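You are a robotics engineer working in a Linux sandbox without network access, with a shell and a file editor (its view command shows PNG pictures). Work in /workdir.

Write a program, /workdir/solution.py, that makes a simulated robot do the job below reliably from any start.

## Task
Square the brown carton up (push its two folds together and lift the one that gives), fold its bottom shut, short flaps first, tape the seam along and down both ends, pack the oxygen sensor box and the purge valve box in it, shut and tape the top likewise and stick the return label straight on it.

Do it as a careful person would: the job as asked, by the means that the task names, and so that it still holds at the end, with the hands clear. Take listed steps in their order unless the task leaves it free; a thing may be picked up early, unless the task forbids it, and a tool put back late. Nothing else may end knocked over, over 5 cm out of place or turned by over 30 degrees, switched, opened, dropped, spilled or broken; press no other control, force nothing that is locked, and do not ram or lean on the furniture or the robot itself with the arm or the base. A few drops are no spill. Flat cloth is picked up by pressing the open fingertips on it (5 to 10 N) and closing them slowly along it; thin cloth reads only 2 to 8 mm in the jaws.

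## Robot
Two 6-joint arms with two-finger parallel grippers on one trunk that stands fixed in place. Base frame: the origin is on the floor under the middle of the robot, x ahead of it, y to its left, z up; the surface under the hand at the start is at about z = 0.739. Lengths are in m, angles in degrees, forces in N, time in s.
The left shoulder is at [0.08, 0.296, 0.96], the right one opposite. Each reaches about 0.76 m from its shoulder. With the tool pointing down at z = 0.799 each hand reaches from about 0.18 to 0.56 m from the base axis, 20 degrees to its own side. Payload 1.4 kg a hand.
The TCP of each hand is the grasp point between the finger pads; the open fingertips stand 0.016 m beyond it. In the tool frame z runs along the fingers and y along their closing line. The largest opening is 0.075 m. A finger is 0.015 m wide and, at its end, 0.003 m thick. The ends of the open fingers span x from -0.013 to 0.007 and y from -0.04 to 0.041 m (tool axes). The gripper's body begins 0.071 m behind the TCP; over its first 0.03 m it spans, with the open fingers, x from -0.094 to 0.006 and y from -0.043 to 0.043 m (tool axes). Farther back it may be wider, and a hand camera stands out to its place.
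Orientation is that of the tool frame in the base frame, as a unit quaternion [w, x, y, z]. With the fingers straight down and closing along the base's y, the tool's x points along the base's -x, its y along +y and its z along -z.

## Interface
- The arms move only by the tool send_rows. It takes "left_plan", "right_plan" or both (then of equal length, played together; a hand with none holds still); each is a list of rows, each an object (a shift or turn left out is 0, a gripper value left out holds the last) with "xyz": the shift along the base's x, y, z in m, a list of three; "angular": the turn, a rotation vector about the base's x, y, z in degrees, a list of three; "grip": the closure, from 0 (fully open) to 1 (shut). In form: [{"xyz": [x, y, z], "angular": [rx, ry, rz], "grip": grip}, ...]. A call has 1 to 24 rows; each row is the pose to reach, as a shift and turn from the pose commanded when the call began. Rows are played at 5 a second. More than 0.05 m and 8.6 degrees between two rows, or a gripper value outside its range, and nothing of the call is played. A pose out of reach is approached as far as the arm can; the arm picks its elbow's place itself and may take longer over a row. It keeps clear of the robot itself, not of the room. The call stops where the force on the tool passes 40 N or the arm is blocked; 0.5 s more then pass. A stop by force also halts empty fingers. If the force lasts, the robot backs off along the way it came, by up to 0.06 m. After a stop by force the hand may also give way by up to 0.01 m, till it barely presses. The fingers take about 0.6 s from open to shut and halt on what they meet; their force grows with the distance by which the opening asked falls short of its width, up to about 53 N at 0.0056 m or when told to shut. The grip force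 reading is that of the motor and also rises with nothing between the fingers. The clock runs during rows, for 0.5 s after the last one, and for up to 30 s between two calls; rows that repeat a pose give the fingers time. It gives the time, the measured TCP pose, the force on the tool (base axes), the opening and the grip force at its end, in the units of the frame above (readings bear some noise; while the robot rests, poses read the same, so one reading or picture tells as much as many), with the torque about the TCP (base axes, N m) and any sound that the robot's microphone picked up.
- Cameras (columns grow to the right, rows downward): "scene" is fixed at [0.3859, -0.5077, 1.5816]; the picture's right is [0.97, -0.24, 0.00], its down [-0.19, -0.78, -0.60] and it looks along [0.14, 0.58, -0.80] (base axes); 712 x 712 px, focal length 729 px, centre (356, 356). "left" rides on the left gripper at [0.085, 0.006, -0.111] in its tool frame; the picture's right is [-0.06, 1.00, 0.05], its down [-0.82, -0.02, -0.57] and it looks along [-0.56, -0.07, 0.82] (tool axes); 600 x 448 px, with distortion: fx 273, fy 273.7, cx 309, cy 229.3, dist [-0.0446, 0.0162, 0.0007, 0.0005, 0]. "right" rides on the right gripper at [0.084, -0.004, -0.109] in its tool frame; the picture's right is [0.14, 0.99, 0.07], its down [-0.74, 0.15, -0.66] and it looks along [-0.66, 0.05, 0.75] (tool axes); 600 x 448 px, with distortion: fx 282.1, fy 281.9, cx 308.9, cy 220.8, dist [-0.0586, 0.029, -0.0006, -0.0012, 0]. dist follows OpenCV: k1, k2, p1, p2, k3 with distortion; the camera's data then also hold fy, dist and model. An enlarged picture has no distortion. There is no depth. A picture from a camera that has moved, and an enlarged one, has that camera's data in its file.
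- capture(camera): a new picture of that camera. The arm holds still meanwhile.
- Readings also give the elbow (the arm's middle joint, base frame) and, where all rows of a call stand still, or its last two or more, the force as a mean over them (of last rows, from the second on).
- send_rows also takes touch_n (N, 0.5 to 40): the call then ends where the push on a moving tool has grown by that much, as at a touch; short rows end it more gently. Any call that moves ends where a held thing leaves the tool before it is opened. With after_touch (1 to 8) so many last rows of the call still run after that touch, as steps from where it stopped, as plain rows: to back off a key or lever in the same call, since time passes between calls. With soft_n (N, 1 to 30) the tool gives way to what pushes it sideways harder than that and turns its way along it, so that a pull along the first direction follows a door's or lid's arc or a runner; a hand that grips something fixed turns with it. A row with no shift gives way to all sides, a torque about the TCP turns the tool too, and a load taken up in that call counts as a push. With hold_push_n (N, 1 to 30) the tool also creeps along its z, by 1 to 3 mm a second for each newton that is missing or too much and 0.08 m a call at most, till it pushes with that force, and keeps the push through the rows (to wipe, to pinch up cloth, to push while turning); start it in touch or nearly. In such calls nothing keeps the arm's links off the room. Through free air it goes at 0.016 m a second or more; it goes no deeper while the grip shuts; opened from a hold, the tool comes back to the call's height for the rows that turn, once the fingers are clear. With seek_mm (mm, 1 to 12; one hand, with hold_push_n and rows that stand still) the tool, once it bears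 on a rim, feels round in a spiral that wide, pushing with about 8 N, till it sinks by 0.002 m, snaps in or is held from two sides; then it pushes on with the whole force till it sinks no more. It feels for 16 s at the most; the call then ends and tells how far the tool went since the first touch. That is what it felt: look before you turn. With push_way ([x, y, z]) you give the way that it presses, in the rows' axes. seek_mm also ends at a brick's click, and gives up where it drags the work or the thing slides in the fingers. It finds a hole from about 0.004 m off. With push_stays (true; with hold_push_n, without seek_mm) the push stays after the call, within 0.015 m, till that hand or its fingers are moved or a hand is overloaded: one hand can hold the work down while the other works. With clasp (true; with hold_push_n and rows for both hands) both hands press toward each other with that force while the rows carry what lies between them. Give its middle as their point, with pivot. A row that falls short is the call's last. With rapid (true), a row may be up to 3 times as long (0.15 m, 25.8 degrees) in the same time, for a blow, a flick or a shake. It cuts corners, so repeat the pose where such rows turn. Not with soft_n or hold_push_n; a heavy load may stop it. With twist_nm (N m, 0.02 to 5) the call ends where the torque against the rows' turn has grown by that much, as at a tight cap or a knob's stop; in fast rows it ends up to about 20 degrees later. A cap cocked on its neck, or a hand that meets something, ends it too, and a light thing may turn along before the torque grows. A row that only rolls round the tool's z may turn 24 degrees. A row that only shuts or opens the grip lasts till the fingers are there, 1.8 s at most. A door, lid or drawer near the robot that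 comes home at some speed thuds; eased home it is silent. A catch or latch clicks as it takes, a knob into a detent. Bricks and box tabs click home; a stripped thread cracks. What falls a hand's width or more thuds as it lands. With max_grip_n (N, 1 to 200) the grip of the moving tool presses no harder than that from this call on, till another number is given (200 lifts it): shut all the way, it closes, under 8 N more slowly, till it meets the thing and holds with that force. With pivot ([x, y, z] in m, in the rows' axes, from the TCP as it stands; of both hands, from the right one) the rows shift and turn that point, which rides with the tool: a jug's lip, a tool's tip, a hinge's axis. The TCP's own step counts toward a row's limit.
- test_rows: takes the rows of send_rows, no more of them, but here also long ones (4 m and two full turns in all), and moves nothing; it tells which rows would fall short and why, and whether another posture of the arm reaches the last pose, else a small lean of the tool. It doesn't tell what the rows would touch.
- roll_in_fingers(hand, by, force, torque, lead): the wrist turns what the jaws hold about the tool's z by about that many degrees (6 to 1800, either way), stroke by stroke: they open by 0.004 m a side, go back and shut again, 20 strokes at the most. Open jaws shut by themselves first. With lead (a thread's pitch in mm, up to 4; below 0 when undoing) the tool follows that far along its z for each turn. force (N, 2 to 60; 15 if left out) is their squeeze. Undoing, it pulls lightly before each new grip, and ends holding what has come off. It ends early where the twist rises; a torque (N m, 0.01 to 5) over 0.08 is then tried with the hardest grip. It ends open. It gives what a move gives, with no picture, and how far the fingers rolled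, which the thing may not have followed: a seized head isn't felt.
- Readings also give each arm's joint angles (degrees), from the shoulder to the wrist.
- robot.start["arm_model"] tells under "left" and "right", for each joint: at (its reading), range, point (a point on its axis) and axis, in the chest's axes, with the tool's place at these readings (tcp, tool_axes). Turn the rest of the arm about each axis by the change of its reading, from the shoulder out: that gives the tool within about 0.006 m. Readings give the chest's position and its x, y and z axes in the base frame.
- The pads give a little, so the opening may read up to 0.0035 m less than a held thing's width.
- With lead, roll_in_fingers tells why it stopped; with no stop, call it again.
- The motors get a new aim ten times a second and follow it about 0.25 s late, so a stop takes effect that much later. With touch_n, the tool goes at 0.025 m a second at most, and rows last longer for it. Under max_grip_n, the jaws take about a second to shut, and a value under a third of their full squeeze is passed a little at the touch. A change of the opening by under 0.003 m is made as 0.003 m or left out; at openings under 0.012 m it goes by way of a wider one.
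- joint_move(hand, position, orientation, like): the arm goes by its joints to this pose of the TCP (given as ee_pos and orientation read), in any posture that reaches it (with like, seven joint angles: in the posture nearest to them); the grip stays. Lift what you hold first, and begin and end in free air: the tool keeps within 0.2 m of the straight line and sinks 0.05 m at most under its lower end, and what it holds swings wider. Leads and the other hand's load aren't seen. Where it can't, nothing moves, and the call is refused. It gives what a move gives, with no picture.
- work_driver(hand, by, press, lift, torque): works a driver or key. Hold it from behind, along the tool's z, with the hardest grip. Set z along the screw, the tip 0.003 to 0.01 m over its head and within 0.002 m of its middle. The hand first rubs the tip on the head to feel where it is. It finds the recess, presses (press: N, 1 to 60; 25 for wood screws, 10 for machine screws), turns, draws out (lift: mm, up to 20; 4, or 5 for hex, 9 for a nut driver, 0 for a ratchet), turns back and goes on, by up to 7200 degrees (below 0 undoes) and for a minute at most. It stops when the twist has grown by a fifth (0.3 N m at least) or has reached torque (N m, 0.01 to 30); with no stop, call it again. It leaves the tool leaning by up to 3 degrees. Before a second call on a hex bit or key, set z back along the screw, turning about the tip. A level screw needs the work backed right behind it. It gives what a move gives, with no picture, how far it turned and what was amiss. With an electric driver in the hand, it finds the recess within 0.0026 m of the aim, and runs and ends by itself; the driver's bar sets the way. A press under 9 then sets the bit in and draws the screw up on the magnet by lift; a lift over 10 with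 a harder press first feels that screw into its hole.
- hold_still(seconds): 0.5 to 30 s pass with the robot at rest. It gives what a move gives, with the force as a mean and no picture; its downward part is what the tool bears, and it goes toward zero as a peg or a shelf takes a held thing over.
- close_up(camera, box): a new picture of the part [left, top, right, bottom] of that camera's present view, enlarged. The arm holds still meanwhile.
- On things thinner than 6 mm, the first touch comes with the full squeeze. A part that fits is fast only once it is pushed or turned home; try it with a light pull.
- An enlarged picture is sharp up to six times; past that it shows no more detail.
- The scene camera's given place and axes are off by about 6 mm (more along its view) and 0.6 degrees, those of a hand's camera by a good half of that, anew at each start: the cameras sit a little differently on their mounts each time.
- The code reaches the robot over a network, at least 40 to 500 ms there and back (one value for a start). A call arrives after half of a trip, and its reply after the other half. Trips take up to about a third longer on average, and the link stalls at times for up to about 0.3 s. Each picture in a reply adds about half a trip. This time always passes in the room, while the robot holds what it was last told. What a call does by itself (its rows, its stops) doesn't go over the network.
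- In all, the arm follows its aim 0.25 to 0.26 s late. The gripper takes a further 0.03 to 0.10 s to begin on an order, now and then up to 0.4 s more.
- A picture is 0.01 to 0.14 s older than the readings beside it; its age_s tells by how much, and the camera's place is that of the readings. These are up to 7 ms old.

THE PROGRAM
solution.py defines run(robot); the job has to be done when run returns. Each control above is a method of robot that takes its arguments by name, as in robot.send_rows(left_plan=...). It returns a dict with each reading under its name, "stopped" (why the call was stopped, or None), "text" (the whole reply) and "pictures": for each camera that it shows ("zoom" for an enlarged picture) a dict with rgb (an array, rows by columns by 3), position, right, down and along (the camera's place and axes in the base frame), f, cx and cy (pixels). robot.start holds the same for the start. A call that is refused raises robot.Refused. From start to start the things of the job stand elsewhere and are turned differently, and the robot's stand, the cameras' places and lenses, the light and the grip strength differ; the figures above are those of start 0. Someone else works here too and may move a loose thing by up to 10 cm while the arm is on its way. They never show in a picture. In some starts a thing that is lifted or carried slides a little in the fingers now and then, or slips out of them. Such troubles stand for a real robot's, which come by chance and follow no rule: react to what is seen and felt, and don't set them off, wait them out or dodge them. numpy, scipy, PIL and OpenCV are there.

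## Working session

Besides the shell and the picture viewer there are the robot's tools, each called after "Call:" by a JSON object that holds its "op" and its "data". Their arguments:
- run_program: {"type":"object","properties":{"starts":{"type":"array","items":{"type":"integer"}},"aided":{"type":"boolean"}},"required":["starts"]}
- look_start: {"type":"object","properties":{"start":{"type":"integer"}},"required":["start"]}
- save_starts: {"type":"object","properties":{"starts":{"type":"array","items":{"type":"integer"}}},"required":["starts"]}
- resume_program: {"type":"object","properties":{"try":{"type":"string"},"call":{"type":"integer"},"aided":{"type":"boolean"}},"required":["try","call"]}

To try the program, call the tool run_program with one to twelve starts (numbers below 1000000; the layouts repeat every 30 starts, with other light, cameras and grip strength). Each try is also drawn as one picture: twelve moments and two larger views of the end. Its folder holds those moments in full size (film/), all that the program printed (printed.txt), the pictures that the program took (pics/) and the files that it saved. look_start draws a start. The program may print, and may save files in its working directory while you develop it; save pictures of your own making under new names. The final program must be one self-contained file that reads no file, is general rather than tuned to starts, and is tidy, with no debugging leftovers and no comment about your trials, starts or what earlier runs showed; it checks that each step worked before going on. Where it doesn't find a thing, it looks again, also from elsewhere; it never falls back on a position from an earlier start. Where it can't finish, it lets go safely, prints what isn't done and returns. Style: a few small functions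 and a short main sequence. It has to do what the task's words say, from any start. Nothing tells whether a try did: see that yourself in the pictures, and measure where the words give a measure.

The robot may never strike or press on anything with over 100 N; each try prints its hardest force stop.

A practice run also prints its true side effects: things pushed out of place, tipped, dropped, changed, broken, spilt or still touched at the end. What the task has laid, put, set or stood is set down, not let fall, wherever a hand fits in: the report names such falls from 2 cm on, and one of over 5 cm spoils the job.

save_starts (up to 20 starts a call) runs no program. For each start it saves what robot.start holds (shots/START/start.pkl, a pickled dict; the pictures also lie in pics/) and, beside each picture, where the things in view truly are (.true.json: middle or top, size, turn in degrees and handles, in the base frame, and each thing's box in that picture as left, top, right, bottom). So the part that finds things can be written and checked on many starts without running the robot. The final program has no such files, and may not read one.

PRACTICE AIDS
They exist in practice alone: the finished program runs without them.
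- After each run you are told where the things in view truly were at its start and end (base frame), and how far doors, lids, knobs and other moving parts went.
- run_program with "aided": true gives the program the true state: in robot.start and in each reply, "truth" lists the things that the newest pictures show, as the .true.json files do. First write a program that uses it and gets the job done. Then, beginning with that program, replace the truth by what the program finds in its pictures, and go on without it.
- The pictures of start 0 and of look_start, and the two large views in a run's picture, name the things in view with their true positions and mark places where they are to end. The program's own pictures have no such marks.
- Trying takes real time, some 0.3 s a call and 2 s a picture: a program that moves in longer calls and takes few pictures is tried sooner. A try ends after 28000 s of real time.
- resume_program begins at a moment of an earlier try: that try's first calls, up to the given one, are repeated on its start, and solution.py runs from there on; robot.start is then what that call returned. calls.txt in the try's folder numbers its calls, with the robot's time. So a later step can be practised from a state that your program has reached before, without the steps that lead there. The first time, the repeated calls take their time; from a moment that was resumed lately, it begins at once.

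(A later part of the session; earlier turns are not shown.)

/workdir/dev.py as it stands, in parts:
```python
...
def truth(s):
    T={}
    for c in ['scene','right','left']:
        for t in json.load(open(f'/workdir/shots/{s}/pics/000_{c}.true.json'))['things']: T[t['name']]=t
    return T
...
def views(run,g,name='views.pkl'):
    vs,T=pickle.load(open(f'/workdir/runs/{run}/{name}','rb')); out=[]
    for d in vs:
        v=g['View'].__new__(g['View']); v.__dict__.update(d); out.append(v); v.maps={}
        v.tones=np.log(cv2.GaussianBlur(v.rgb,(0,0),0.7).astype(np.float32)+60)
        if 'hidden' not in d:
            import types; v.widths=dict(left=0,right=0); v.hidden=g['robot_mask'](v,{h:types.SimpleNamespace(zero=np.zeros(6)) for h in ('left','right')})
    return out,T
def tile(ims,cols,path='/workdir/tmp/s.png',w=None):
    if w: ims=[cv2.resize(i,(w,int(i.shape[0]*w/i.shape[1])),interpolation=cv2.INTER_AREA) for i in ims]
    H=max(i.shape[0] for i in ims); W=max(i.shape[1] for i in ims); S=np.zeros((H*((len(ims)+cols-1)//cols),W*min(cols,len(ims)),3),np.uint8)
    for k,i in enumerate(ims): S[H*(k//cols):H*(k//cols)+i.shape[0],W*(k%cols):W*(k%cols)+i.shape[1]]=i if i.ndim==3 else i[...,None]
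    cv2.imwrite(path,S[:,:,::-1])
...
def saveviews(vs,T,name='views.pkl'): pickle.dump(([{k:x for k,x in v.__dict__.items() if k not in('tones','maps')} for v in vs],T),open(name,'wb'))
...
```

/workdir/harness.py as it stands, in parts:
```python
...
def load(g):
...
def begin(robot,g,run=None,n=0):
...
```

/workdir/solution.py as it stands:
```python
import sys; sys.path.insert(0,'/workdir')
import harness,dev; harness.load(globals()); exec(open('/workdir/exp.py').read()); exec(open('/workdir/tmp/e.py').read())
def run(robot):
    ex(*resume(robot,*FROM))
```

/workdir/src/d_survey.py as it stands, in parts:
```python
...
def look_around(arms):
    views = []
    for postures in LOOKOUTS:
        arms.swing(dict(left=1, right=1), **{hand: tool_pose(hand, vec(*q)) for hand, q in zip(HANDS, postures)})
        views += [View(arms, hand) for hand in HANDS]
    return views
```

View /workdir/tmp/s.png

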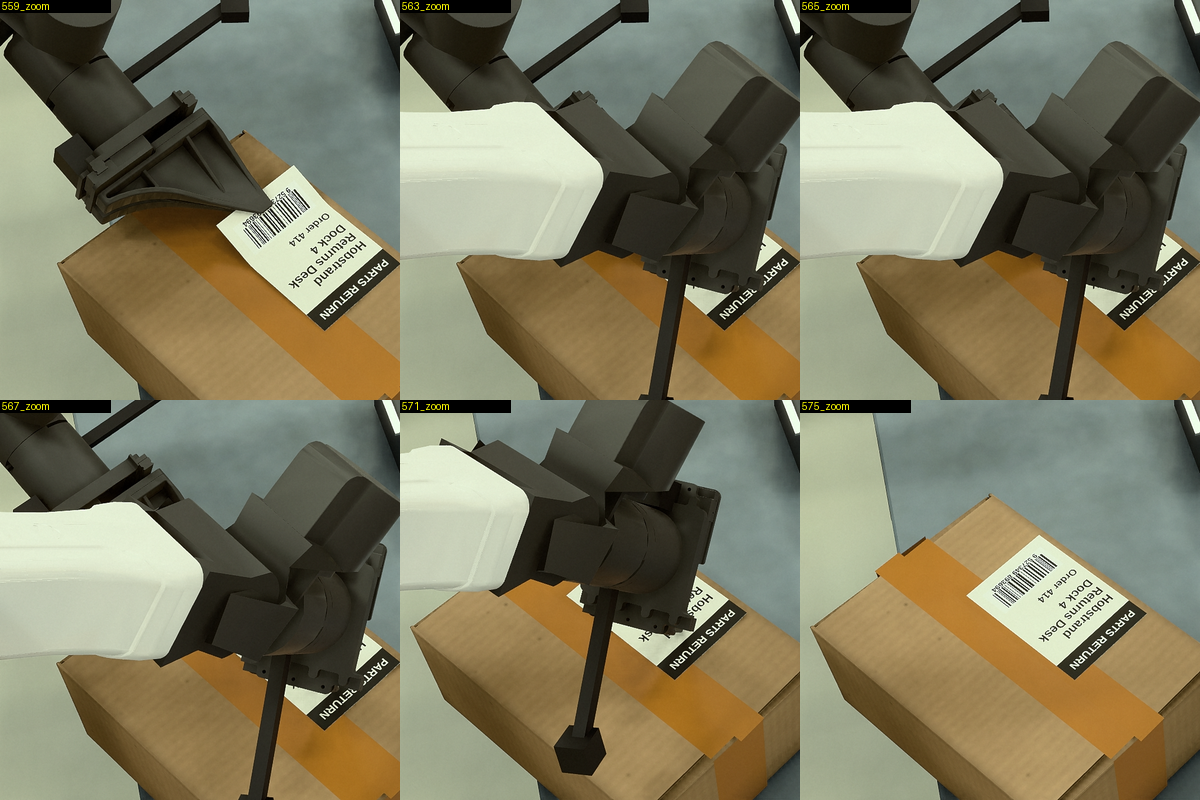

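```bash
cd /workdir && cat runs/019_start0/solution.py; cut -c1-150 runs/019_start0/printed.txt; cat tmp/lay.py; python3 - <<'E'
exec(open('/workdir/off.py').read())
for s in range(20):
    T=dev.truth(s); o=[]
    for n in ('brown carton','oxygen sensor box','purge valve box','label feeder','red tape gun','leaflet'):
        t=T.get(n); o.append('%5.2f %5.2f %4.0f'%(*t['centre'][:2],t['yaw']) if t else ' '*16)
    print('%2d'%s,' | '.join(o))
E
```

```text
import sys; sys.path.insert(0,'/workdir')
import harness,dev,time,pickle; harness.load(globals()); from harness import state,mark
def tip(p,R): return pose(vec(*p)-R@FINGER_END,R)
def run(robot):
    R,A=harness.begin(robot,globals(),'017_start0',45); C=R.mem['C']
    def rep(tag,cam='scene'):
        print(' ',*[f"{(apply(inv(C)@A[h].at(),FINGER_END)*1000).round()} {A[h].force}" for h in HANDS[1:]],end=''); R.capture(camera=cam); print(tag,[R.fresh[n]['now'] for n in R.fresh if n.endswith('t wall')],R.fresh.get('brown carton',{}).get('tilt'))
    RR=aim([-sind(55),0,-cosd(55)],-Y)
    def Q(a,off=0.0035,r=0.165): return C@tip((0.117+r*cosd(a)+off*sind(a),-0.035,0.0035+r*sind(a)-off*cosd(a)),RR)
    a0=45
    for a1,a2,hold in ((92,5,0.5),(92,5,20),(120,10,0.5),(150,20,0.5),(170,20,0.5)):
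        A.move(0.12,right=[Q(a) for a in np.arange(a0,a1+1,5)]); R.hold_still(seconds=hold); rep(a1)
        A.move(0.12,right=[Q(a) for a in np.arange(a1,a2-1,-5)]); rep(f'back {a2}'); a0=a2
  [123. -34. 172.] [ 3.7 -2.6  1.4]92 [87.8] 0
  [284. -34.  22.] [-3.4  1.4  1.3]back 5 [7.6, 7.6] 0
  [124. -33. 172.] [ 3.5 -0.9  0. ]92 [87.6] 0
  [283. -33.  22.] [-2.1  0.9  1.4]back 5 [7.7, 7.7] 0
  [ 37. -34. 154.] [ 0.6 -1.1  3. ]120 [117.7] 0
  [280. -35.  30.] [-3.4  2.1  1.8]back 10 [43.8, 43.8] 0
  [ -5. -35. 123.] [ -7.5 -16.8  12.2]150 [135.0] 0
  [273. -35.  58.] [-3.2  1.8  0.6]back 20 [84.0] 0
  [-28. -44. 121.] [-10.7 -25.8  22.3]170 [135.0] 6
  [273. -34.  58.] [-2.4  1.8  1. ]back 20 [91.8] 0
import sys; sys.path.insert(0,'/workdir')
import dev,cv2,numpy as np
ims=[]
for s in range(20):
    T=dev.truth(s); p=dev.loadpic(f'/workdir/shots/{s}/pics/000_scene.png'); z=T['brown carton']['foot_top_z'][0] if 'brown carton' in T else .74
    res=0.004; im=dev.topview(p,z,0.0,0.92,-0.85,0.55,res)//2+40
    P=lambda x,y:np.stack([(0.55-y)/res,(0.92-x)/res],-1)
    def box(c,sz,yaw,col):
        a=np.radians(yaw);u=np.array([np.cos(a),np.sin(a)]);v=np.array([-u[1],u[0]])
        q=np.array([np.array(c[:2])+i*u*sz[0]/2+j*v*sz[1]/2 for i,j in((1,1),(1,-1),(-1,-1),(-1,1))]); dev.line(im,P(q[:,0],q[:,1]),col,True)
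    for n,col in (('oxygen sensor box',(60,120,255)),('purge valve box',(0,255,0)),('label feeder',(255,255,255)),('red tape gun',(255,0,0))):
        if n in T: box(T[n]['centre'],T[n]['size'],T[n]['yaw'],col)
    c=T.get('brown carton')
    if c: a=np.radians(c['yaw']); box(np.array(c['centre'][:2])+0.085*np.array([np.cos(a),np.sin(a)]),(0.41,0.274),c['yaw'],(255,200,0))
    for y in(.3,-.3): cv2.circle(im,tuple(P(0.06,y).astype(int)),4,(255,255,0),-1)
    cv2.drawMarker(im,tuple(P(0.42,-0.1).astype(int)),(255,0,255),0,8)
    cv2.putText(im,str(s),(4,16),0,0.55,(255,255,255)); ims.append(im)
dev.tile(ims,4)
 0  0.47 -0.00  -92 |  0.47  0.31   55 |  0.35  0.18  -25 |  0.61  0.25  -88 |                  |                 
 1  0.45 -0.20 -108 |  0.38  0.16   94 |  0.45  0.04   77 |  0.60  0.03 -129 |  0.39 -0.58   33 |  0.69 -0.31 -103
 2                  |  0.31  0.19 -132 |  0.47  0.08   61 |                  |                  |                 
 3  0.40 -0.10 -103 |  0.35  0.16 -123 |  0.47  0.07  -15 |                  |                  |                 
 4  0.40 -0.05  -48 |  0.33  0.15  -99 |  0.45  0.26  146 |  0.59  0.21  -92 |                  |                 
 5  0.53 -0.10  -85 |  0.39  0.10   95 |  0.49  0.25  134 |  0.67  0.20 -101 |                  |                 
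 6  0.45 -0.18  -89 |  0.47  0.04  164 |  0.45  0.14   26 |                  |                  |                 
 7  0.49 -0.19  -66 |  0.45  0.03   77 |  0.47  0.19 -139 |  0.65  0.06 -112 |                  |                 
 8  0.37 -0.16  -93 |  0.56  0.07  167 |  0.41  0.10   -1 |  0.60 -0.05 -115 |                  |                 
 9  0.53 -0.24  -83 |  0.40 -0.01 -153 |  0.52  0.05   82 |                  |                  |                 
10  0.46 -0.23  -85 |  0.45 -0.04 -180 |  0.49  0.07  153 |                  |  0.43 -0.63    7 |                 
11  0.54 -0.27 -120 |  0.44  0.03 -111 |  0.58  0.02  -10 |                  |                  |                 
12  0.46 -0.11 -104 |  0.36  0.12   65 |  0.34  0.24 -164 |  0.59  0.15  -88 |                  |                 
13  0.51 -0.09  -84 |  0.38  0.19 -126 |  0.51  0.25   -8 |  0.64  0.16  -86 |                  |                 
14  0.37 -0.23  -82 |  0.35 -0.01  -41 |  0.35  0.12  -25 |                  |                  |                 
15  0.44 -0.14 -101 |  0.52  0.06  -79 |  0.51  0.27 -134 |                  |                  |                 
16  0.41 -0.12  -79 |  0.33  0.27  105 |  0.34  0.11  -79 |  0.56  0.20  -70 |                  |                 
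17  0.48 -0.04  -67 |  0.46  0.18 -119 |  0.34  0.23 -115 |  0.61  0.19  -91 |                  |                 
18  0.41 -0.15  -97 |  0.51  0.16  -89 |  0.42  0.20  -94 |                  |                  |                 
19  0.50 -0.10 -108 |  0.37  0.16  -83 |  0.50  0.16  -30 |  0.64  0.12  -90 |                  |                 
```

```bash
cd /workdir && cat runs/017_start0/solution.py;  cut -c1-150 runs/017_start0/printed.txt; ls runs/*/views.pkl; python3 tmp/lay.py
```

```text
import sys; sys.path.insert(0,'/workdir')
import harness,dev,time,pickle; harness.load(globals()); from harness import state,mark
def tip(p,R): return pose(vec(*p)-R@FINGER_END,R)
def run(robot):
    R,A=harness.begin(robot,globals())
    C=harness.calibrated(R,A,globals())
    def rep(tag,cam=None):
        print(' ',*[f"{(apply(inv(C)@A[h].at(),FINGER_END)*1000).round(1)} {A[h].force}" for h in HANDS]); state(R,tag,cam)
    RL=aim([0,sind(30),-cosd(30)],-X); RR=aim([-sind(40),0,-cosd(40)],-Y)
    L=lambda *p:C@tip(p,RL); Q=lambda *p:C@tip(p,RR)
    A.swing(left=L(0.025,-0.15,0.06),right=Q(0.305,-0.035,0.06))
    A.move(0.06,left=L(0.025,-0.15,0.006),right=Q(0.305,-0.035,0.003)); rep('down','left')
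    A.move(0.03,left=L(0.025,-0.130,0.006)); rep('in','left')
    A.move(0.005,left=L(0.025,-0.131,0.004),push=dict(left=-12*Z)); rep('press','left')
    A.move(0.03,right=Q(0.283,-0.035,0.003)); rep('touch','right')
    mark(R,'pinned')
    for a in (5,10,20,30,45):
        A.move(0.03,right=Q(0.115+0.17*cosd(a),-0.035,0.17*sind(a)-0.003),push=dict(right=-3*C[:3,0])); rep(a,'scene')
    R.capture(camera='left'); R.capture(camera='right')
MARK calibrated 25
  [  24.2 -150.4    6.7] [-0.1  0.1  1. ] [305.1 -35.9   2.8] [-0.3  1.6  1. ]
[28] down: c [0.465, -0.003, 0.741] yaw -92.0 tilt 0 wall [2.0] bot L0 R-0 F0 B0 top l? R-0 F0 B0
  [  24.6 -132.3    6. ] [-1.7  3.1  1.3] [305.1 -35.9   2.9] [0.4 0.  1.5]
[30] in: c [0.466, -0.003, 0.741] yaw -93.0 tilt 0 wall [2.0] bot L0 R-0 F0 B0 top l? R-0 F0 B0
  [  23.5 -136.5   -2.5] [-0.1  0.2 11.5] [305.1 -35.9   2.9] [ 0.1 -0.1  1.4]
[32] press: c [0.466, -0.003, 0.741] yaw -93.0 tilt 0 wall [2.0] bot L0 R-0 F-0 B0 top l? R-0 F0 B0
  [  23.6 -136.8   -2.4] [-1.5 -1.2 10. ] [289.3 -35.2   2.3] [ 1.5 -3.1 -1.2]
[34] touch: c [0.466, -0.003, 0.741] yaw -93.0 tilt 0 wall [2.0] bot L0 R-0 F-0 B0 top l? R-0 F0 B0
MARK pinned 35
  [  23.6 -136.7   -2.4] [-0.5  0.9 11. ] [286.9 -33.7  10.2] [ 2.8 -4.1 -3.6]
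[37] 5: c [0.466, -0.002, 0.741] yaw -93.0 tilt 0 wall [3.5] bot L0 R-0 F-0 B0 top l? R-0 F0 B0
  [  23.  -136.4   -2.4] [ 0.7  1.3 10.9] [284.9 -31.6  24.8] [-0.5 -4.8 -1.2]
[39] 10: c [0.466, -0.001, 0.741] yaw -92.0 tilt 0 wall [8.5] bot L0 R-0 F-0 B0 top l? R-0 F0 B0
  [  22.3 -136.8   -2.3] [-0.3  0.5 10.9] [277.6 -30.4  52.2] [ 0.2 -5.  -3. ]
[41] 20: c [0.466, 0.001, 0.741] yaw -92.0 tilt 0 wall [17.9] bot L0 R-0 F-0 B0 top l? R-0 F0 B0
  [  22.1 -136.8   -2.4] [-0.5  0.3 11. ] [265.7 -30.4  80. ] [-0.3 -4.5 -1.2]
[43] 30: c [0.466, 0.001, 0.741] yaw -92.0 tilt 0 wall [28.1] bot L0 R-0 F-0 B0 top l? R-0 F0 B0
  [  22.1 -136.8   -2.4] [ 0.   0.6 10.5] [239.3 -31.4 117.1] [ 0.  -2.9  0.7]
[45] 45: c [0.466, 0.001, 0.741] yaw -92.0 tilt 0 wall [43.5] bot L0 R-0 F-0 B0 top l? R-0 F0 B0
runs/016_start0/views.pkl
runs/016_start16/views.pkl
runs/016_start7/views.pkl
runs/017_start0/views.pkl
```

View /workdir/tmp/s.png

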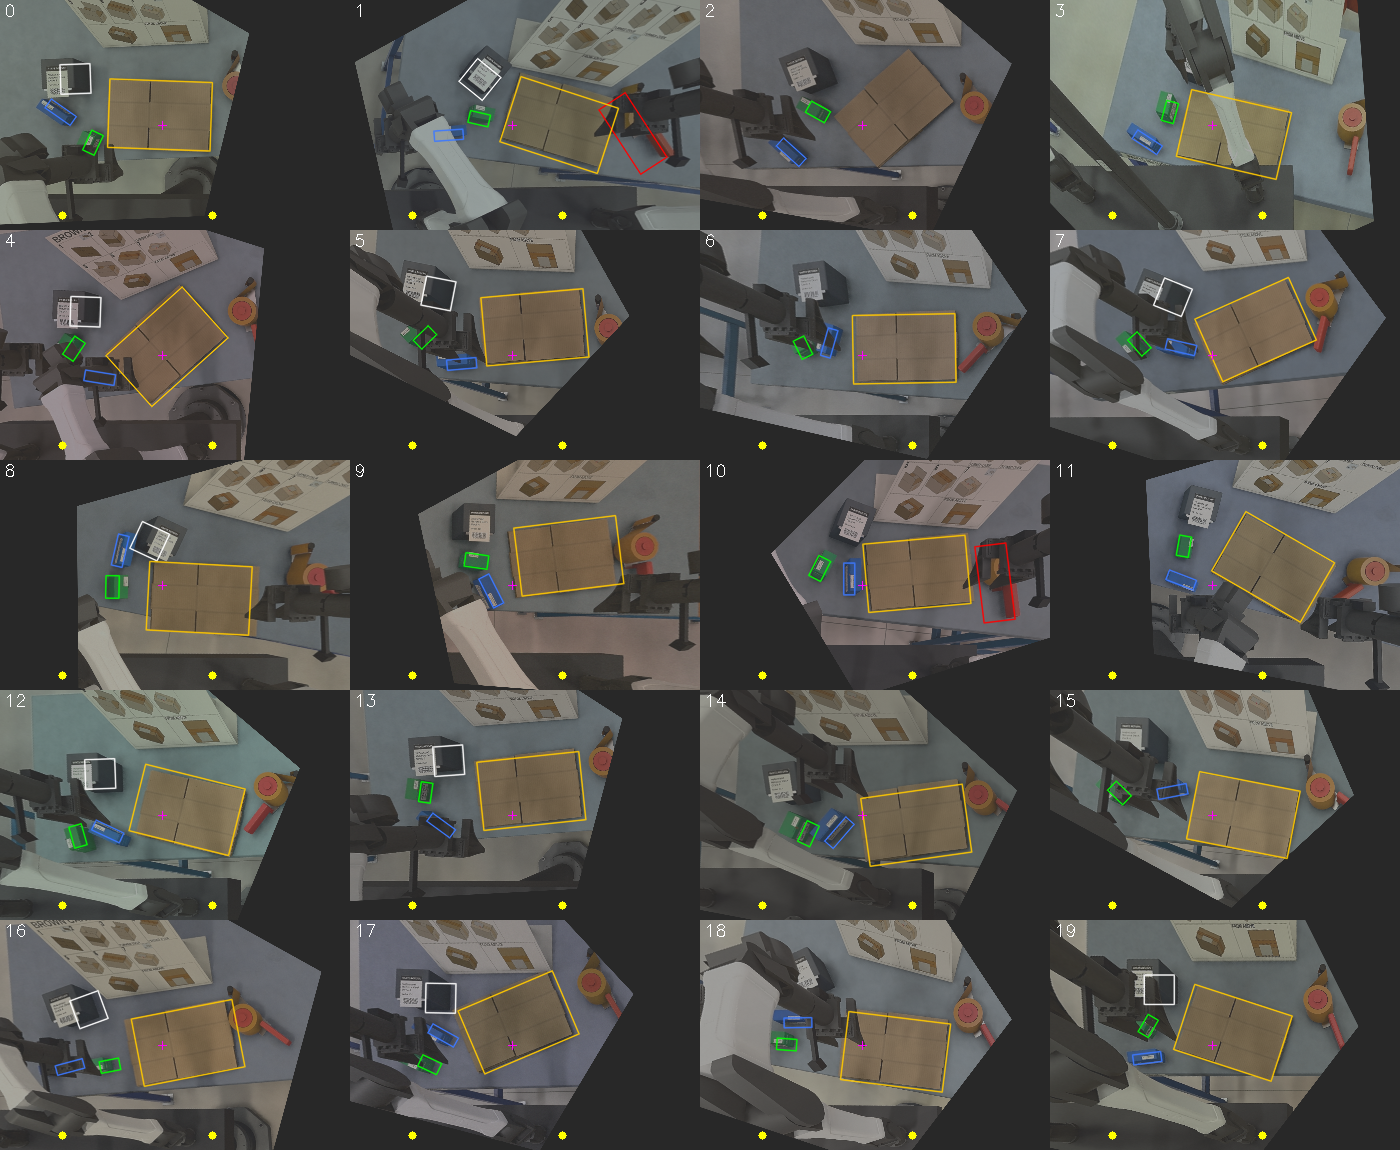

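```bash
cd /workdir && python3 - <<'E'
exec(open('/workdir/off.py').read())
vs,T=pickle.load(open('runs/016_start7/views.pkl','rb'))
dev.tile([v['rgb'] for v in vs],4,w=380)
print(T['leaflet'],T['red tape gun'])
E
```

```text
Traceback (most recent call last):
  File "<stdin>", line 4, in <module>
KeyError: 'leaflet'
```

View /workdir/tmp/s.png

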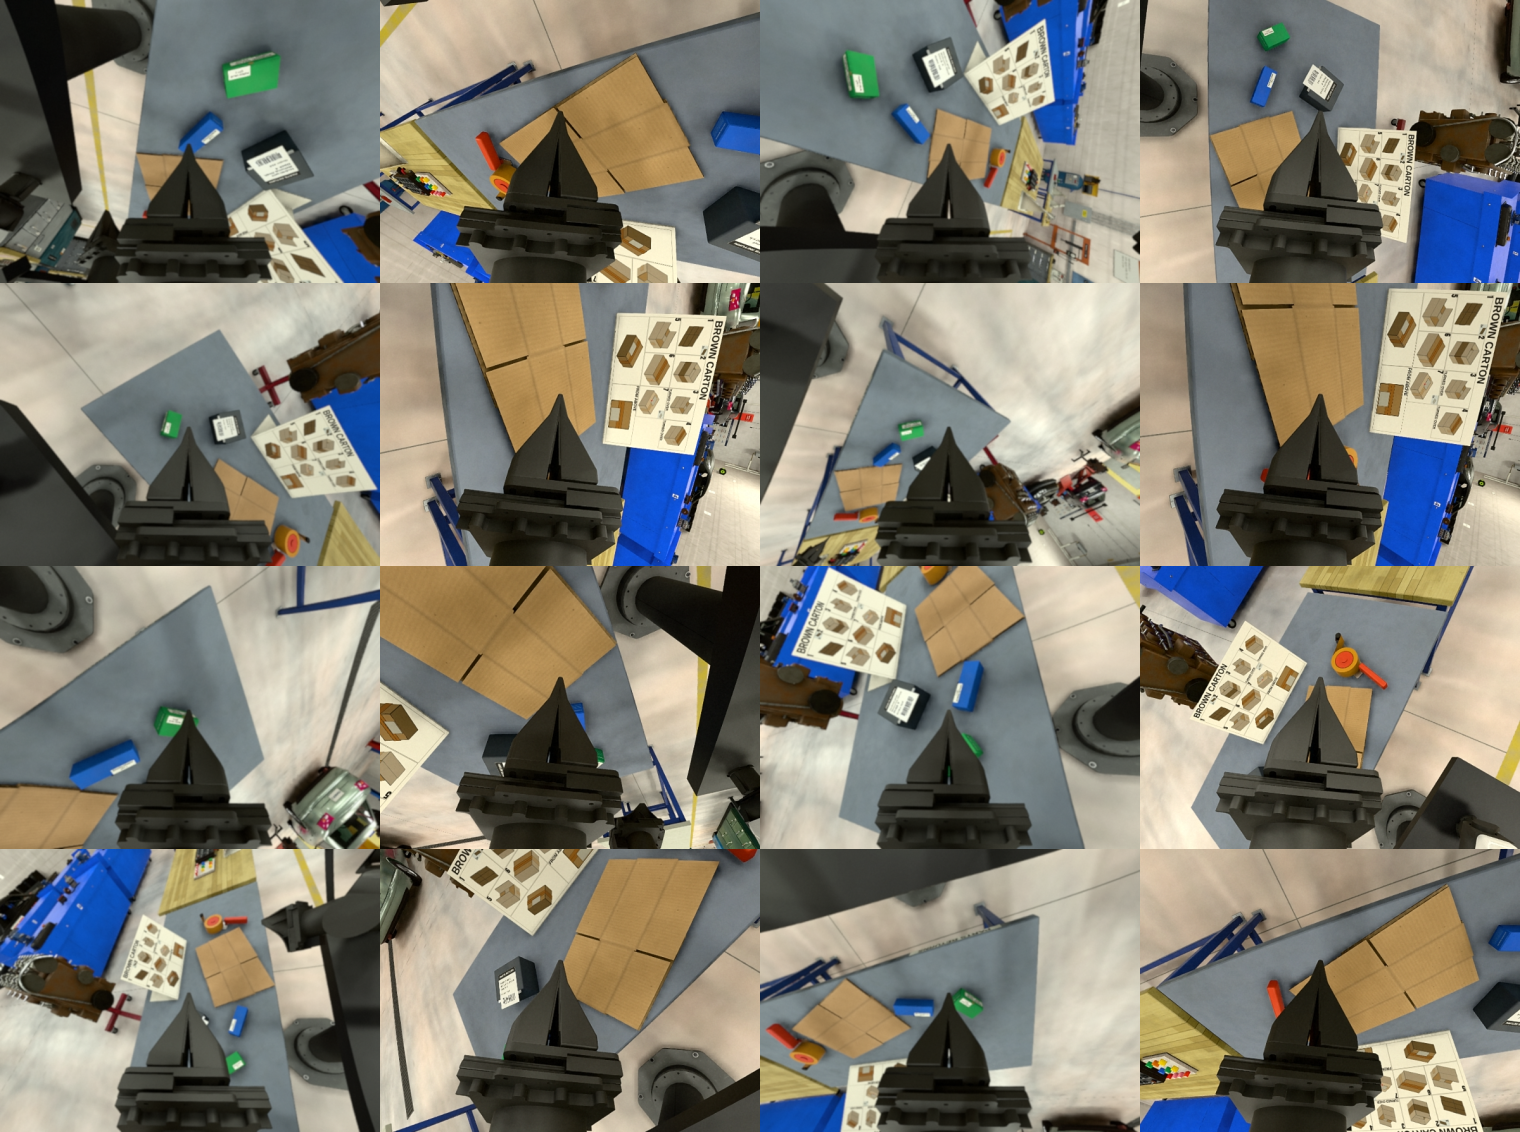

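```bash
cd /workdir && cp solution.py tmp/stub.py && cat > solution.py <<'E'
import sys; sys.path.insert(0,'/workdir')
import harness,dev; harness.load(globals()); exec(open('/workdir/exp.py').read())
def run(robot):
    R,A=harness.begin(robot,globals())
    dev.saveviews(look_around(A),R.truth)
E
```

```text
(no output)
```

Call:
{"op": "run_program", "data": {"starts": [1,2,3,4,5,8,9,10,11,14,15,18], "aided": true}}

```text
start 1: the program ran to its end; ended at 29 s after 24 calls; force stops 0; side effects: none; picture: runs/082_start1/film.png
truly, at the start (base frame, m): brown carton middle [0.448, -0.204, 0.736], turned -108.0 degrees; oxygen sensor box middle [0.381, 0.157, 0.751], turned 94.0 degrees; brown carton inside top [0.405, -0.19, 0.822], turned -108.0 degrees; purge valve box middle [0.447, 0.035, 0.754], turned 77.0 degrees; return label middle [0.584, 0.048, 0.809], turned -129.0 degrees; brown carton front bottom flap middle [0.359, -0.175, 0.736], turned to 0.0 degrees (shut 90.0, open 0.0); brown carton left bottom flap middle [0.373, -0.143, 0.742], turned to 0.0 degrees (shut 90.0, open 0.0); brown carton back bottom flap middle [0.307, -0.337, 0.745], turned to 0.0 degrees (shut 90.0, open 0.0); brown carton left wall middle [0.459, -0.17, 0.742], turned to 2.0 degrees (shut 90.0, open 0.0); brown carton back wall middle [0.397, -0.365, 0.745], turned to 178.0 degrees (shut 90.0, open 0.0); brown carton front top flap middle [0.537, -0.232, 0.736], turned to 0.0 degrees (shut 90.0, open 0.0); brown carton left top flap middle [0.544, -0.197, 0.742], turned to 0.0 degrees (shut 90.0, open 0.0); brown carton back top flap middle [0.486, -0.394, 0.745], turned to 0.0 degrees (shut 90.0, open 0.0); leaflet middle [0.689, -0.309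, 0.866], turned -103.0 degrees; red tape gun middle [0.388, -0.58, 0.763], turned 33.0 degrees; label feeder middle [0.604, 0.032, 0.771], turned -129.0 degrees
truly, at the end (base frame, m): brown carton middle [0.448, -0.204, 0.736], turned -108.0 degrees; oxygen sensor box middle [0.381, 0.157, 0.751], turned 94.0 degrees; brown carton inside top [0.405, -0.19, 0.822], turned -108.0 degrees; purge valve box middle [0.447, 0.035, 0.754], turned 77.0 degrees; return label middle [0.584, 0.048, 0.809], turned -129.0 degrees; brown carton back bottom flap middle [0.307, -0.337, 0.745], turned to 0.0 degrees (shut 90.0, open 0.0); brown carton right bottom flap middle [0.3, -0.372, 0.739], turned to -0.0 degrees (shut 90.0, open 0.0); brown carton back wall middle [0.397, -0.365, 0.745], turned to 178.0 degrees (shut 90.0, open 0.0); brown carton front bottom flap middle [0.359, -0.175, 0.736], turned to 0.0 degrees (shut 90.0, open 0.0); brown carton back top flap middle [0.486, -0.394, 0.745], turned to 0.0 degrees (shut 90.0, open 0.0); brown carton left bottom flap middle [0.373, -0.143, 0.742], turned to 0.0 degrees (shut 90.0, open 0.0); red tape gun middle [0.388, -0.58, 0.763], turned 33.0 degrees; brown carton left wall middle [0.459, -0.17, 0.742], turned to 2.0 degrees (shut 90.0, open 0.0); brown carton front top flap middle [0.537, -0.232, 0.736], turned to 0.0 degrees (shut 90.0, open 0.0); brown carton left top flap middle [0.544, -0.197, 0.742], turned to 0.0 degrees (shut 90.0, open 0.0); leaflet middle [0.689, -0.309, 0.866], turned -103.0 degrees
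truly, parts that move: brown carton front bottom flap turns from 90 (shut) to 0 (open) degrees: 0 at the start, 0 to 0 on the way, 0 at the end; brown carton left bottom flap turns from 90 (shut) to 0 (open) degrees: 0 at the start, 0 to 0 on the way, 0 at the end; brown carton back bottom flap turns from 90 (shut) to 0 (open) degrees: 0 at the start, 0 to 0 on the way, 0 at the end; brown carton left wall turns from 90 (shut) to 0 (open) degrees: 2 at the start, 2 to 2 on the way, 2 at the end; brown carton back wall turns from 90 (shut) to 0 (open) degrees: 178 at the start, 178 to 178 on the way, 178 at the end; brown carton front top flap turns from 90 (shut) to 0 (open) degrees: 0 at the start, 0 to 0 on the way, 0 at the end; brown carton left top flap turns from 90 (shut) to 0 (open) degrees: 0 at the start, 0 to 0 on the way, 0 at the end; brown carton back top flap turns from 90 (shut) to 0 (open) degrees: 0 at the start, 0 to 0 on the way, 0 at the end

start 2: the program ran to its end; ended at 29 s after 24 calls; force stops 0; side effects: none; picture: runs/082_start2/film.png
truly, at the start (base frame, m): oxygen sensor box middle [0.313, 0.187, 0.749], turned -132.0 degrees; brown carton inside top [0.392, -0.187, 0.819], turned -49.0 degrees; purge valve box middle [0.474, 0.08, 0.752], turned 61.0 degrees; return label middle [0.586, 0.07, 0.806], turned -68.0 degrees; brown carton left bottom flap middle [0.335, -0.19, 0.739], turned to 0.0 degrees (shut 90.0, open 0.0); brown carton front bottom flap middle [0.355, -0.219, 0.732], turned to 0.0 degrees (shut 90.0, open 0.0); brown carton left wall middle [0.403, -0.131, 0.739], turned to 2.0 degrees (shut 90.0, open 0.0); brown carton left top flap middle [0.471, -0.072, 0.739], turned to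 0.0 degrees (shut 90.0, open 0.0); brown carton front top flap middle [0.497, -0.096, 0.732], turned to 0.0 degrees (shut 90.0, open 0.0); brown carton back bottom flap middle [0.466, -0.348, 0.742], turned to 0.0 degrees (shut 90.0, open 0.0); brown carton back wall middle [0.537, -0.286, 0.742], turned to 178.0 degrees (shut 90.0, open 0.0); brown carton right bottom flap middle [0.491, -0.372, 0.735], turned to -0.0 degrees (shut 90.0, open 0.0); brown carton back top flap middle [0.608, -0.225, 0.742], turned to 0.0 degrees (shut 90.0, open 0.0)
truly, at the end (base frame, m): brown carton middle [0.426, -0.158, 0.732], turned -49.0 degrees; oxygen sensor box middle [0.313, 0.187, 0.749], turned -132.0 degrees; brown carton inside top [0.392, -0.187, 0.819], turned -49.0 degrees; purge valve box middle [0.474, 0.08, 0.752], turned 61.0 degrees; return label middle [0.586, 0.07, 0.806], turned -68.0 degrees; brown carton front bottom flap middle [0.355, -0.219, 0.732], turned to 0.0 degrees (shut 90.0, open 0.0); brown carton left bottom flap middle [0.335, -0.19, 0.739], turned to 0.0 degrees (shut 90.0, open 0.0); brown carton back bottom flap middle [0.466, -0.348, 0.742], turned to 0.0 degrees (shut 90.0, open 0.0); brown carton right bottom flap middle [0.491, -0.372, 0.735], turned to -0.0 degrees (shut 90.0, open 0.0); brown carton left wall middle [0.403, -0.131, 0.739], turned to 2.0 degrees (shut 90.0, open 0.0); brown carton back wall middle [0.537, -0.286, 0.742], turned to 178.0 degrees (shut 90.0, open 0.0); red tape gun middle [0.46, -0.601, 0.759], turned 51.0 degrees; brown carton left top flap middle [0.471, -0.072, 0.739], turned to 0.0 degrees (shut 90.0, open 0.0); brown carton front top flap middle [0.497, -0.096, 0.732], turned to 0.0 degrees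 (shut 90.0, open 0.0); label feeder middle [0.61, 0.08, 0.768], turned -68.0 degrees; brown carton back top flap middle [0.608, -0.225, 0.742], turned to 0.0 degrees (shut 90.0, open 0.0)
truly, parts that move: brown carton left bottom flap turns from 90 (shut) to 0 (open) degrees: 0 at the start, 0 to 0 on the way, 0 at the end; brown carton front bottom flap turns from 90 (shut) to 0 (open) degrees: 0 at the start, 0 to 0 on the way, 0 at the end; brown carton left wall turns from 90 (shut) to 0 (open) degrees: 2 at the start, 2 to 2 on the way, 2 at the end; brown carton left top flap turns from 90 (shut) to 0 (open) degrees: 0 at the start, 0 to 0 on the way, 0 at the end; brown carton front top flap turns from 90 (shut) to 0 (open) degrees: 0 at the start, 0 to 0 on the way, 0 at the end; brown carton back bottom flap turns from 90 (shut) to 0 (open) degrees: 0 at the start, 0 to 0 on the way, 0 at the end; brown carton back wall turns from 90 (shut) to 0 (open) degrees: 178 at the start, 178 to 178 on the way, 178 at the end; brown carton right bottom flap turns from 90 (shut) to 0 (open) degrees: -0 at the start, -0 to -0 on the way, -0 at the end

start 3: the program ran to its end; ended at 38 s after 24 calls; force stops 0; side effects: none; picture: runs/082_start3/film.png
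truly, at the start (base frame, m): brown carton middle [0.403, -0.101, 0.739], turned -103.0 degrees; oxygen sensor box middle [0.353, 0.163, 0.755], turned -123.0 degrees; brown carton inside top [0.359, -0.091, 0.826], turned -103.0 degrees; purge valve box middle [0.474, 0.072, 0.758], turned -15.0 degrees; return label middle [0.609, -0.046, 0.812], turned -111.0 degrees; brown carton back bottom flap middle [0.274, -0.246, 0.749], turned to 0.0 degrees (shut 90.0, open 0.0); brown carton back wall middle [0.365, -0.266, 0.749], turned to 178.0 degrees (shut 90.0, open 0.0); brown carton front bottom flap middle [0.311, -0.08, 0.739], turned to 0.0 degrees (shut 90.0, open 0.0); brown carton left bottom flap middle [0.323, -0.046, 0.746], turned to 0.0 degrees (shut 90.0, open 0.0); brown carton right wall middle [0.357, -0.301, 0.742], turned to 2.0 degrees (shut 90.0, open 0.0); brown carton left wall middle [0.41, -0.066, 0.746], turned to 2.0 degrees (shut 90.0, open 0.0); brown carton back top flap middle [0.457, -0.287, 0.749], turned to 0.0 degrees (shut 90.0, open 0.0); brown carton front top flap middle [0.494, -0.121, 0.739], turned to 0.0 degrees (shut 90.0, open 0.0); brown carton left top flap middle [0.498, -0.086, 0.746], turned to 0.0 degrees (shut 90.0, open 0.0)
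truly, at the end (base frame, m): brown carton middle [0.403, -0.101, 0.739], turned -103.0 degrees; oxygen sensor box middle [0.353, 0.163, 0.755], turned -123.0 degrees; brown carton inside top [0.359, -0.091, 0.826], turned -103.0 degrees; purge valve box middle [0.474, 0.072, 0.758], turned -15.0 degrees; return label middle [0.609, -0.046, 0.812], turned -111.0 degrees; brown carton back bottom flap middle [0.274, -0.246, 0.749], turned to 0.0 degrees (shut 90.0, open 0.0); brown carton right wall middle [0.357, -0.301, 0.742], turned to 2.0 degrees (shut 90.0, open 0.0); brown carton back wall middle [0.365, -0.266, 0.749], turned to 178.0 degrees (shut 90.0, open 0.0); brown carton back top flap middle [0.457, -0.287, 0.749], turned to 0.0 degrees (shut 90.0, open 0.0); brown carton left bottom flap middle [0.323, -0.046, 0.746], turned to 0.0 degrees (shut 90.0, open 0.0); brown carton front bottom flap middle [0.311, -0.08, 0.739], turned to 0.0 degrees (shut 90.0, open 0.0); brown carton left wall middle [0.41, -0.066, 0.746], turned to 2.0 degrees (shut 90.0, open 0.0); red tape gun middle [0.361, -0.659, 0.766], turned -10.0 degrees; brown carton front top flap middle [0.494, -0.121, 0.739], turned to 0.0 degrees (shut 90.0, open 0.0); brown carton left top flap middle [0.498, -0.086, 0.746], turned to 0.0 degrees (shut 90.0, open 0.0)
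truly, parts that move: brown carton back bottom flap turns from 90 (shut) to 0 (open) degrees: 0 at the start, 0 to 0 on the way, 0 at the end; brown carton back wall turns from 90 (shut) to 0 (open) degrees: 178 at the start, 178 to 178 on the way, 178 at the end; brown carton front bottom flap turns from 90 (shut) to 0 (open) degrees: 0 at the start, 0 to 0 on the way, 0 at the end; brown carton left bottom flap turns from 90 (shut) to 0 (open) degrees: 0 at the start, 0 to 0 on the way, 0 at the end; brown carton right wall turns from 90 (shut) to 0 (open) degrees: 2 at the start, 2 to 2 on the way, 2 at the end; brown carton left wall turns from 90 (shut) to 0 (open) degrees: 2 at the start, 2 to 2 on the way, 2 at the end; brown carton back top flap turns from 90 (shut) to 0 (open) degrees: 0 at the start, 0 to 0 on the way, 0 at the end; brown carton front top flap turns from 90 (shut) to 0 (open) degrees: 0 at the start, 0 to 0 on the way, 0 at the end

start 4: the program ran to its end; ended at 33 s after 24 calls; force stops 0; side effects: none; picture: runs/082_start4/film.png
truly, at the start (base frame, m): brown carton middle [0.398, -0.053, 0.734], turned -48.0 degrees; oxygen sensor box middle [0.331, 0.153, 0.75], turned -99.0 degrees; brown carton inside top [0.364, -0.083, 0.821], turned -48.0 degrees; purge valve box middle [0.447, 0.256, 0.753], turned 146.0 degrees; return label middle [0.569, 0.211, 0.807], turned -92.0 degrees; brown carton left bottom flap middle [0.307, -0.087, 0.741], turned to 0.0 degrees (shut 90.0, open 0.0); brown carton front bottom flap middle [0.327, -0.116, 0.734], turned to 0.0 degrees (shut 90.0, open 0.0); brown carton left wall middle [0.374, -0.027, 0.741], turned to 2.0 degrees (shut 90.0, open 0.0); brown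 carton left top flap middle [0.442, 0.033, 0.741], turned to 0.0 degrees (shut 90.0, open 0.0); brown carton front top flap middle [0.468, 0.009, 0.734], turned to 0.0 degrees (shut 90.0, open 0.0); brown carton back bottom flap middle [0.44, -0.243, 0.744], turned to 0.0 degrees (shut 90.0, open 0.0); label feeder middle [0.595, 0.21, 0.77], turned -92.0 degrees; brown carton back wall middle [0.51, -0.181, 0.744], turned to 178.0 degrees (shut 90.0, open 0.0); brown carton right bottom flap middle [0.466, -0.267, 0.737], turned to -0.0 degrees (shut 90.0, open 0.0); brown carton right wall middle [0.534, -0.207, 0.737], turned to 2.0 degrees (shut 90.0, open 0.0); brown carton back top flap middle [0.581, -0.118, 0.744], turned to 0.0 degrees (shut 90.0, open 0.0)
truly, at the end (base frame, m): brown carton middle [0.398, -0.053, 0.734], turned -48.0 degrees; oxygen sensor box middle [0.331, 0.153, 0.75], turned -99.0 degrees; brown carton inside top [0.364, -0.083, 0.821], turned -48.0 degrees; purge valve box middle [0.447, 0.256, 0.753], turned 146.0 degrees; return label middle [0.569, 0.211, 0.807], turned -92.0 degrees; brown carton back bottom flap middle [0.44, -0.243, 0.744], turned to 0.0 degrees (shut 90.0, open 0.0); brown carton right bottom flap middle [0.466, -0.267, 0.737], turned to -0.0 degrees (shut 90.0, open 0.0); brown carton left top flap middle [0.442, 0.033, 0.741], turned to 0.0 degrees (shut 90.0, open 0.0); brown carton left wall middle [0.374, -0.027, 0.741], turned to 2.0 degrees (shut 90.0, open 0.0); brown carton front bottom flap middle [0.327, -0.116, 0.734], turned to 0.0 degrees (shut 90.0, open 0.0); brown carton left bottom flap middle [0.307, -0.087, 0.741], turned to 0.0 degrees (shut 90.0, open 0.0); brown carton front top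 flap middle [0.468, 0.009, 0.734], turned to 0.0 degrees (shut 90.0, open 0.0); brown carton back wall middle [0.51, -0.181, 0.744], turned to 178.0 degrees (shut 90.0, open 0.0); red tape gun middle [0.547, -0.453, 0.761], turned 14.0 degrees; brown carton right wall middle [0.534, -0.207, 0.737], turned to 2.0 degrees (shut 90.0, open 0.0); label feeder middle [0.595, 0.21, 0.77], turned -92.0 degrees
truly, parts that move: brown carton left bottom flap turns from 90 (shut) to 0 (open) degrees: 0 at the start, 0 to 0 on the way, 0 at the end; brown carton front bottom flap turns from 90 (shut) to 0 (open) degrees: 0 at the start, 0 to 0 on the way, 0 at the end; brown carton left wall turns from 90 (shut) to 0 (open) degrees: 2 at the start, 2 to 2 on the way, 2 at the end; brown carton left top flap turns from 90 (shut) to 0 (open) degrees: 0 at the start, 0 to 0 on the way, 0 at the end; brown carton front top flap turns from 90 (shut) to 0 (open) degrees: 0 at the start, 0 to 0 on the way, 0 at the end; brown carton back bottom flap turns from 90 (shut) to 0 (open) degrees: 0 at the start, 0 to 0 on the way, 0 at the end; brown carton back wall turns from 90 (shut) to 0 (open) degrees: 178 at the start, 178 to 178 on the way, 178 at the end; brown carton right bottom flap turns from 90 (shut) to 0 (open) degrees: -0 at the start, -0 to -0 on the way, -0 at the end

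start 5: the program ran to its end; ended at 30 s after 24 calls; force stops 0; side effects: none; picture: runs/082_start5/film.png
truly, at the start (base frame, m): brown carton middle [0.525, -0.103, 0.734], turned -85.0 degrees; oxygen sensor box middle [0.386, 0.105, 0.75], turned 95.0 degrees; brown carton inside top [0.481, -0.106, 0.821], turned -85.0 degrees; purge valve box middle [0.492, 0.252, 0.753], turned 134.0 degrees; return label middle [0.642, 0.203, 0.807], turned -101.0 degrees; brown carton left bottom flap middle [0.433, -0.075, 0.741], turned to 0.0 degrees (shut 90.0, open 0.0); brown carton front bottom flap middle [0.432, -0.111, 0.734], turned to 0.0 degrees (shut 90.0, open 0.0); brown carton back bottom flap middle [0.447, -0.28, 0.744], turned to 0.0 degrees (shut 90.0, open 0.0); brown carton left wall middle [0.522, -0.068, 0.741], turned to 2.0 degrees (shut 90.0, open 0.0); brown carton right bottom flap middle [0.454, -0.315, 0.737], turned to -0.0 degrees (shut 90.0, open 0.0); brown carton back wall middle [0.54, -0.272, 0.744], turned to 178.0 degrees (shut 90.0, open 0.0); brown carton right wall middle [0.543, -0.307, 0.737], turned to 2.0 degrees (shut 90.0, open 0.0); brown carton left top flap middle [0.612, -0.06, 0.741], turned to 0.0 degrees (shut 90.0, open 0.0); brown carton front top flap middle [0.619, -0.094, 0.734], turned to 0.0 degrees (shut 90.0, open 0.0); label feeder middle [0.668, 0.198, 0.77], turned -101.0 degrees; brown carton back top flap middle [0.634, -0.263, 0.744], turned to 0.0 degrees (shut 90.0, open 0.0)
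truly, at the end (base frame, m): brown carton middle [0.525, -0.103, 0.734], turned -85.0 degrees; oxygen sensor box middle [0.386, 0.105, 0.75], turned 95.0 degrees; brown carton inside top [0.481, -0.106, 0.821], turned -85.0 degrees; purge valve box middle [0.492, 0.252, 0.753], turned 134.0 degrees; return label middle [0.642, 0.203, 0.807], turned -101.0 degrees; brown carton back bottom flap middle [0.447, -0.28, 0.744], turned to 0.0 degrees (shut 90.0, open 0.0); brown carton right bottom flap middle [0.454, -0.315, 0.737], turned to -0.0 degrees (shut 90.0, open 0.0); red tape gun middle [0.487, -0.536, 0.761], turned 49.0 degrees; brown carton back wall middle [0.54, -0.272, 0.744], turned to 178.0 degrees (shut 90.0, open 0.0); brown carton right wall middle [0.543, -0.307, 0.737], turned to 2.0 degrees (shut 90.0, open 0.0); brown carton front bottom flap middle [0.432, -0.111, 0.734], turned to 0.0 degrees (shut 90.0, open 0.0); brown carton left bottom flap middle [0.433, -0.075, 0.741], turned to 0.0 degrees (shut 90.0, open 0.0); brown carton right top flap middle [0.633, -0.299, 0.737], turned to -0.0 degrees (shut 90.0, open 0.0); brown carton back top flap middle [0.634, -0.263, 0.744], turned to 0.0 degrees (shut 90.0, open 0.0)
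truly, parts that move: brown carton left bottom flap turns from 90 (shut) to 0 (open) degrees: 0 at the start, 0 to 0 on the way, 0 at the end; brown carton front bottom flap turns from 90 (shut) to 0 (open) degrees: 0 at the start, 0 to 0 on the way, 0 at the end; brown carton back bottom flap turns from 90 (shut) to 0 (open) degrees: 0 at the start, 0 to 0 on the way, 0 at the end; brown carton left wall turns from 90 (shut) to 0 (open) degrees: 2 at the start, 2 to 2 on the way, 2 at the end; brown carton right bottom flap turns from 90 (shut) to 0 (open) degrees: -0 at the start, -0 to -0 on the way, -0 at the end; brown carton back wall turns from 90 (shut) to 0 (open) degrees: 178 at the start, 178 to 178 on the way, 178 at the end; brown carton right wall turns from 90 (shut) to 0 (open) degrees: 2 at the start, 2 to 2 on the way, 2 at the end; brown carton left top flap turns from 90 (shut) to 0 (open) degrees: 0 at the start, 0 to 0 on the way, 0 at the end

start 8: the program ran to its end; ended at 36 s after 24 calls; force stops 0; side effects: none; picture: runs/082_start8/film.png
truly, at the start (base frame, m): brown carton middle [0.373, -0.16, 0.745], turned -93.0 degrees; oxygen sensor box middle [0.559, 0.071, 0.762], turned 167.0 degrees; brown carton inside top [0.329, -0.158, 0.831], turned -93.0 degrees; purge valve box middle [0.414, 0.102, 0.765], turned -1.0 degrees; return label middle [0.573, -0.036, 0.818], turned -115.0 degrees; brown carton front bottom flap middle [0.28, -0.155, 0.745], turned to 0.0 degrees (shut 90.0, open 0.0); brown carton back bottom flap middle [0.271, -0.325, 0.754], turned to 0.0 degrees (shut 90.0, open 0.0); brown carton back wall middle [0.364, -0.33, 0.754], turned to 178.0 degrees (shut 90.0, open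 0.0); brown carton left bottom flap middle [0.285, -0.12, 0.752], turned to 0.0 degrees (shut 90.0, open 0.0); brown carton left wall middle [0.375, -0.125, 0.752], turned to 2.0 degrees (shut 90.0, open 0.0); brown carton front top flap middle [0.467, -0.165, 0.745], turned to 0.0 degrees (shut 90.0, open 0.0); brown carton back top flap middle [0.458, -0.335, 0.754], turned to 0.0 degrees (shut 90.0, open 0.0); brown carton left top flap middle [0.465, -0.13, 0.752], turned to 0.0 degrees (shut 90.0, open 0.0); label feeder middle [0.597, -0.047, 0.78], turned -115.0 degrees
truly, at the end (base frame, m): brown carton middle [0.373, -0.16, 0.745], turned -93.0 degrees; oxygen sensor box middle [0.559, 0.071, 0.762], turned 167.0 degrees; brown carton inside top [0.329, -0.158, 0.831], turned -93.0 degrees; purge valve box middle [0.414, 0.102, 0.765], turned -1.0 degrees; return label middle [0.573, -0.036, 0.818], turned -115.0 degrees; brown carton back bottom flap middle [0.271, -0.325, 0.754], turned to 0.0 degrees (shut 90.0, open 0.0); brown carton back wall middle [0.364, -0.33, 0.754], turned to 178.0 degrees (shut 90.0, open 0.0); brown carton back top flap middle [0.458, -0.335, 0.754], turned to 0.0 degrees (shut 90.0, open 0.0); brown carton front bottom flap middle [0.28, -0.155, 0.745], turned to 0.0 degrees (shut 90.0, open 0.0); brown carton left bottom flap middle [0.285, -0.12, 0.752], turned to 0.0 degrees (shut 90.0, open 0.0); brown carton left wall middle [0.375, -0.125, 0.752], turned to 2.0 degrees (shut 90.0, open 0.0); brown carton front top flap middle [0.467, -0.165, 0.745], turned to 0.0 degrees (shut 90.0, open 0.0); brown carton left top flap middle [0.465, -0.13, 0.752], turned to 0.0 degrees (shut 90.0, open 0.0); red tape gun middle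 [0.426, -0.652, 0.772], turned 41.0 degrees
truly, parts that move: brown carton front bottom flap turns from 90 (shut) to 0 (open) degrees: 0 at the start, 0 to 0 on the way, 0 at the end; brown carton back bottom flap turns from 90 (shut) to 0 (open) degrees: 0 at the start, 0 to 0 on the way, 0 at the end; brown carton back wall turns from 90 (shut) to 0 (open) degrees: 178 at the start, 178 to 178 on the way, 178 at the end; brown carton left bottom flap turns from 90 (shut) to 0 (open) degrees: 0 at the start, 0 to 0 on the way, 0 at the end; brown carton left wall turns from 90 (shut) to 0 (open) degrees: 2 at the start, 2 to 2 on the way, 2 at the end; brown carton front top flap turns from 90 (shut) to 0 (open) degrees: 0 at the start, 0 to 0 on the way, 0 at the end; brown carton back top flap turns from 90 (shut) to 0 (open) degrees: 0 at the start, 0 to 0 on the way, 0 at the end; brown carton left top flap turns from 90 (shut) to 0 (open) degrees: 0 at the start, 0 to 0 on the way, 0 at the end

start 9: the program ran to its end; ended at 29 s after 24 calls; force stops 0; side effects: none; picture: runs/082_start9/film.png
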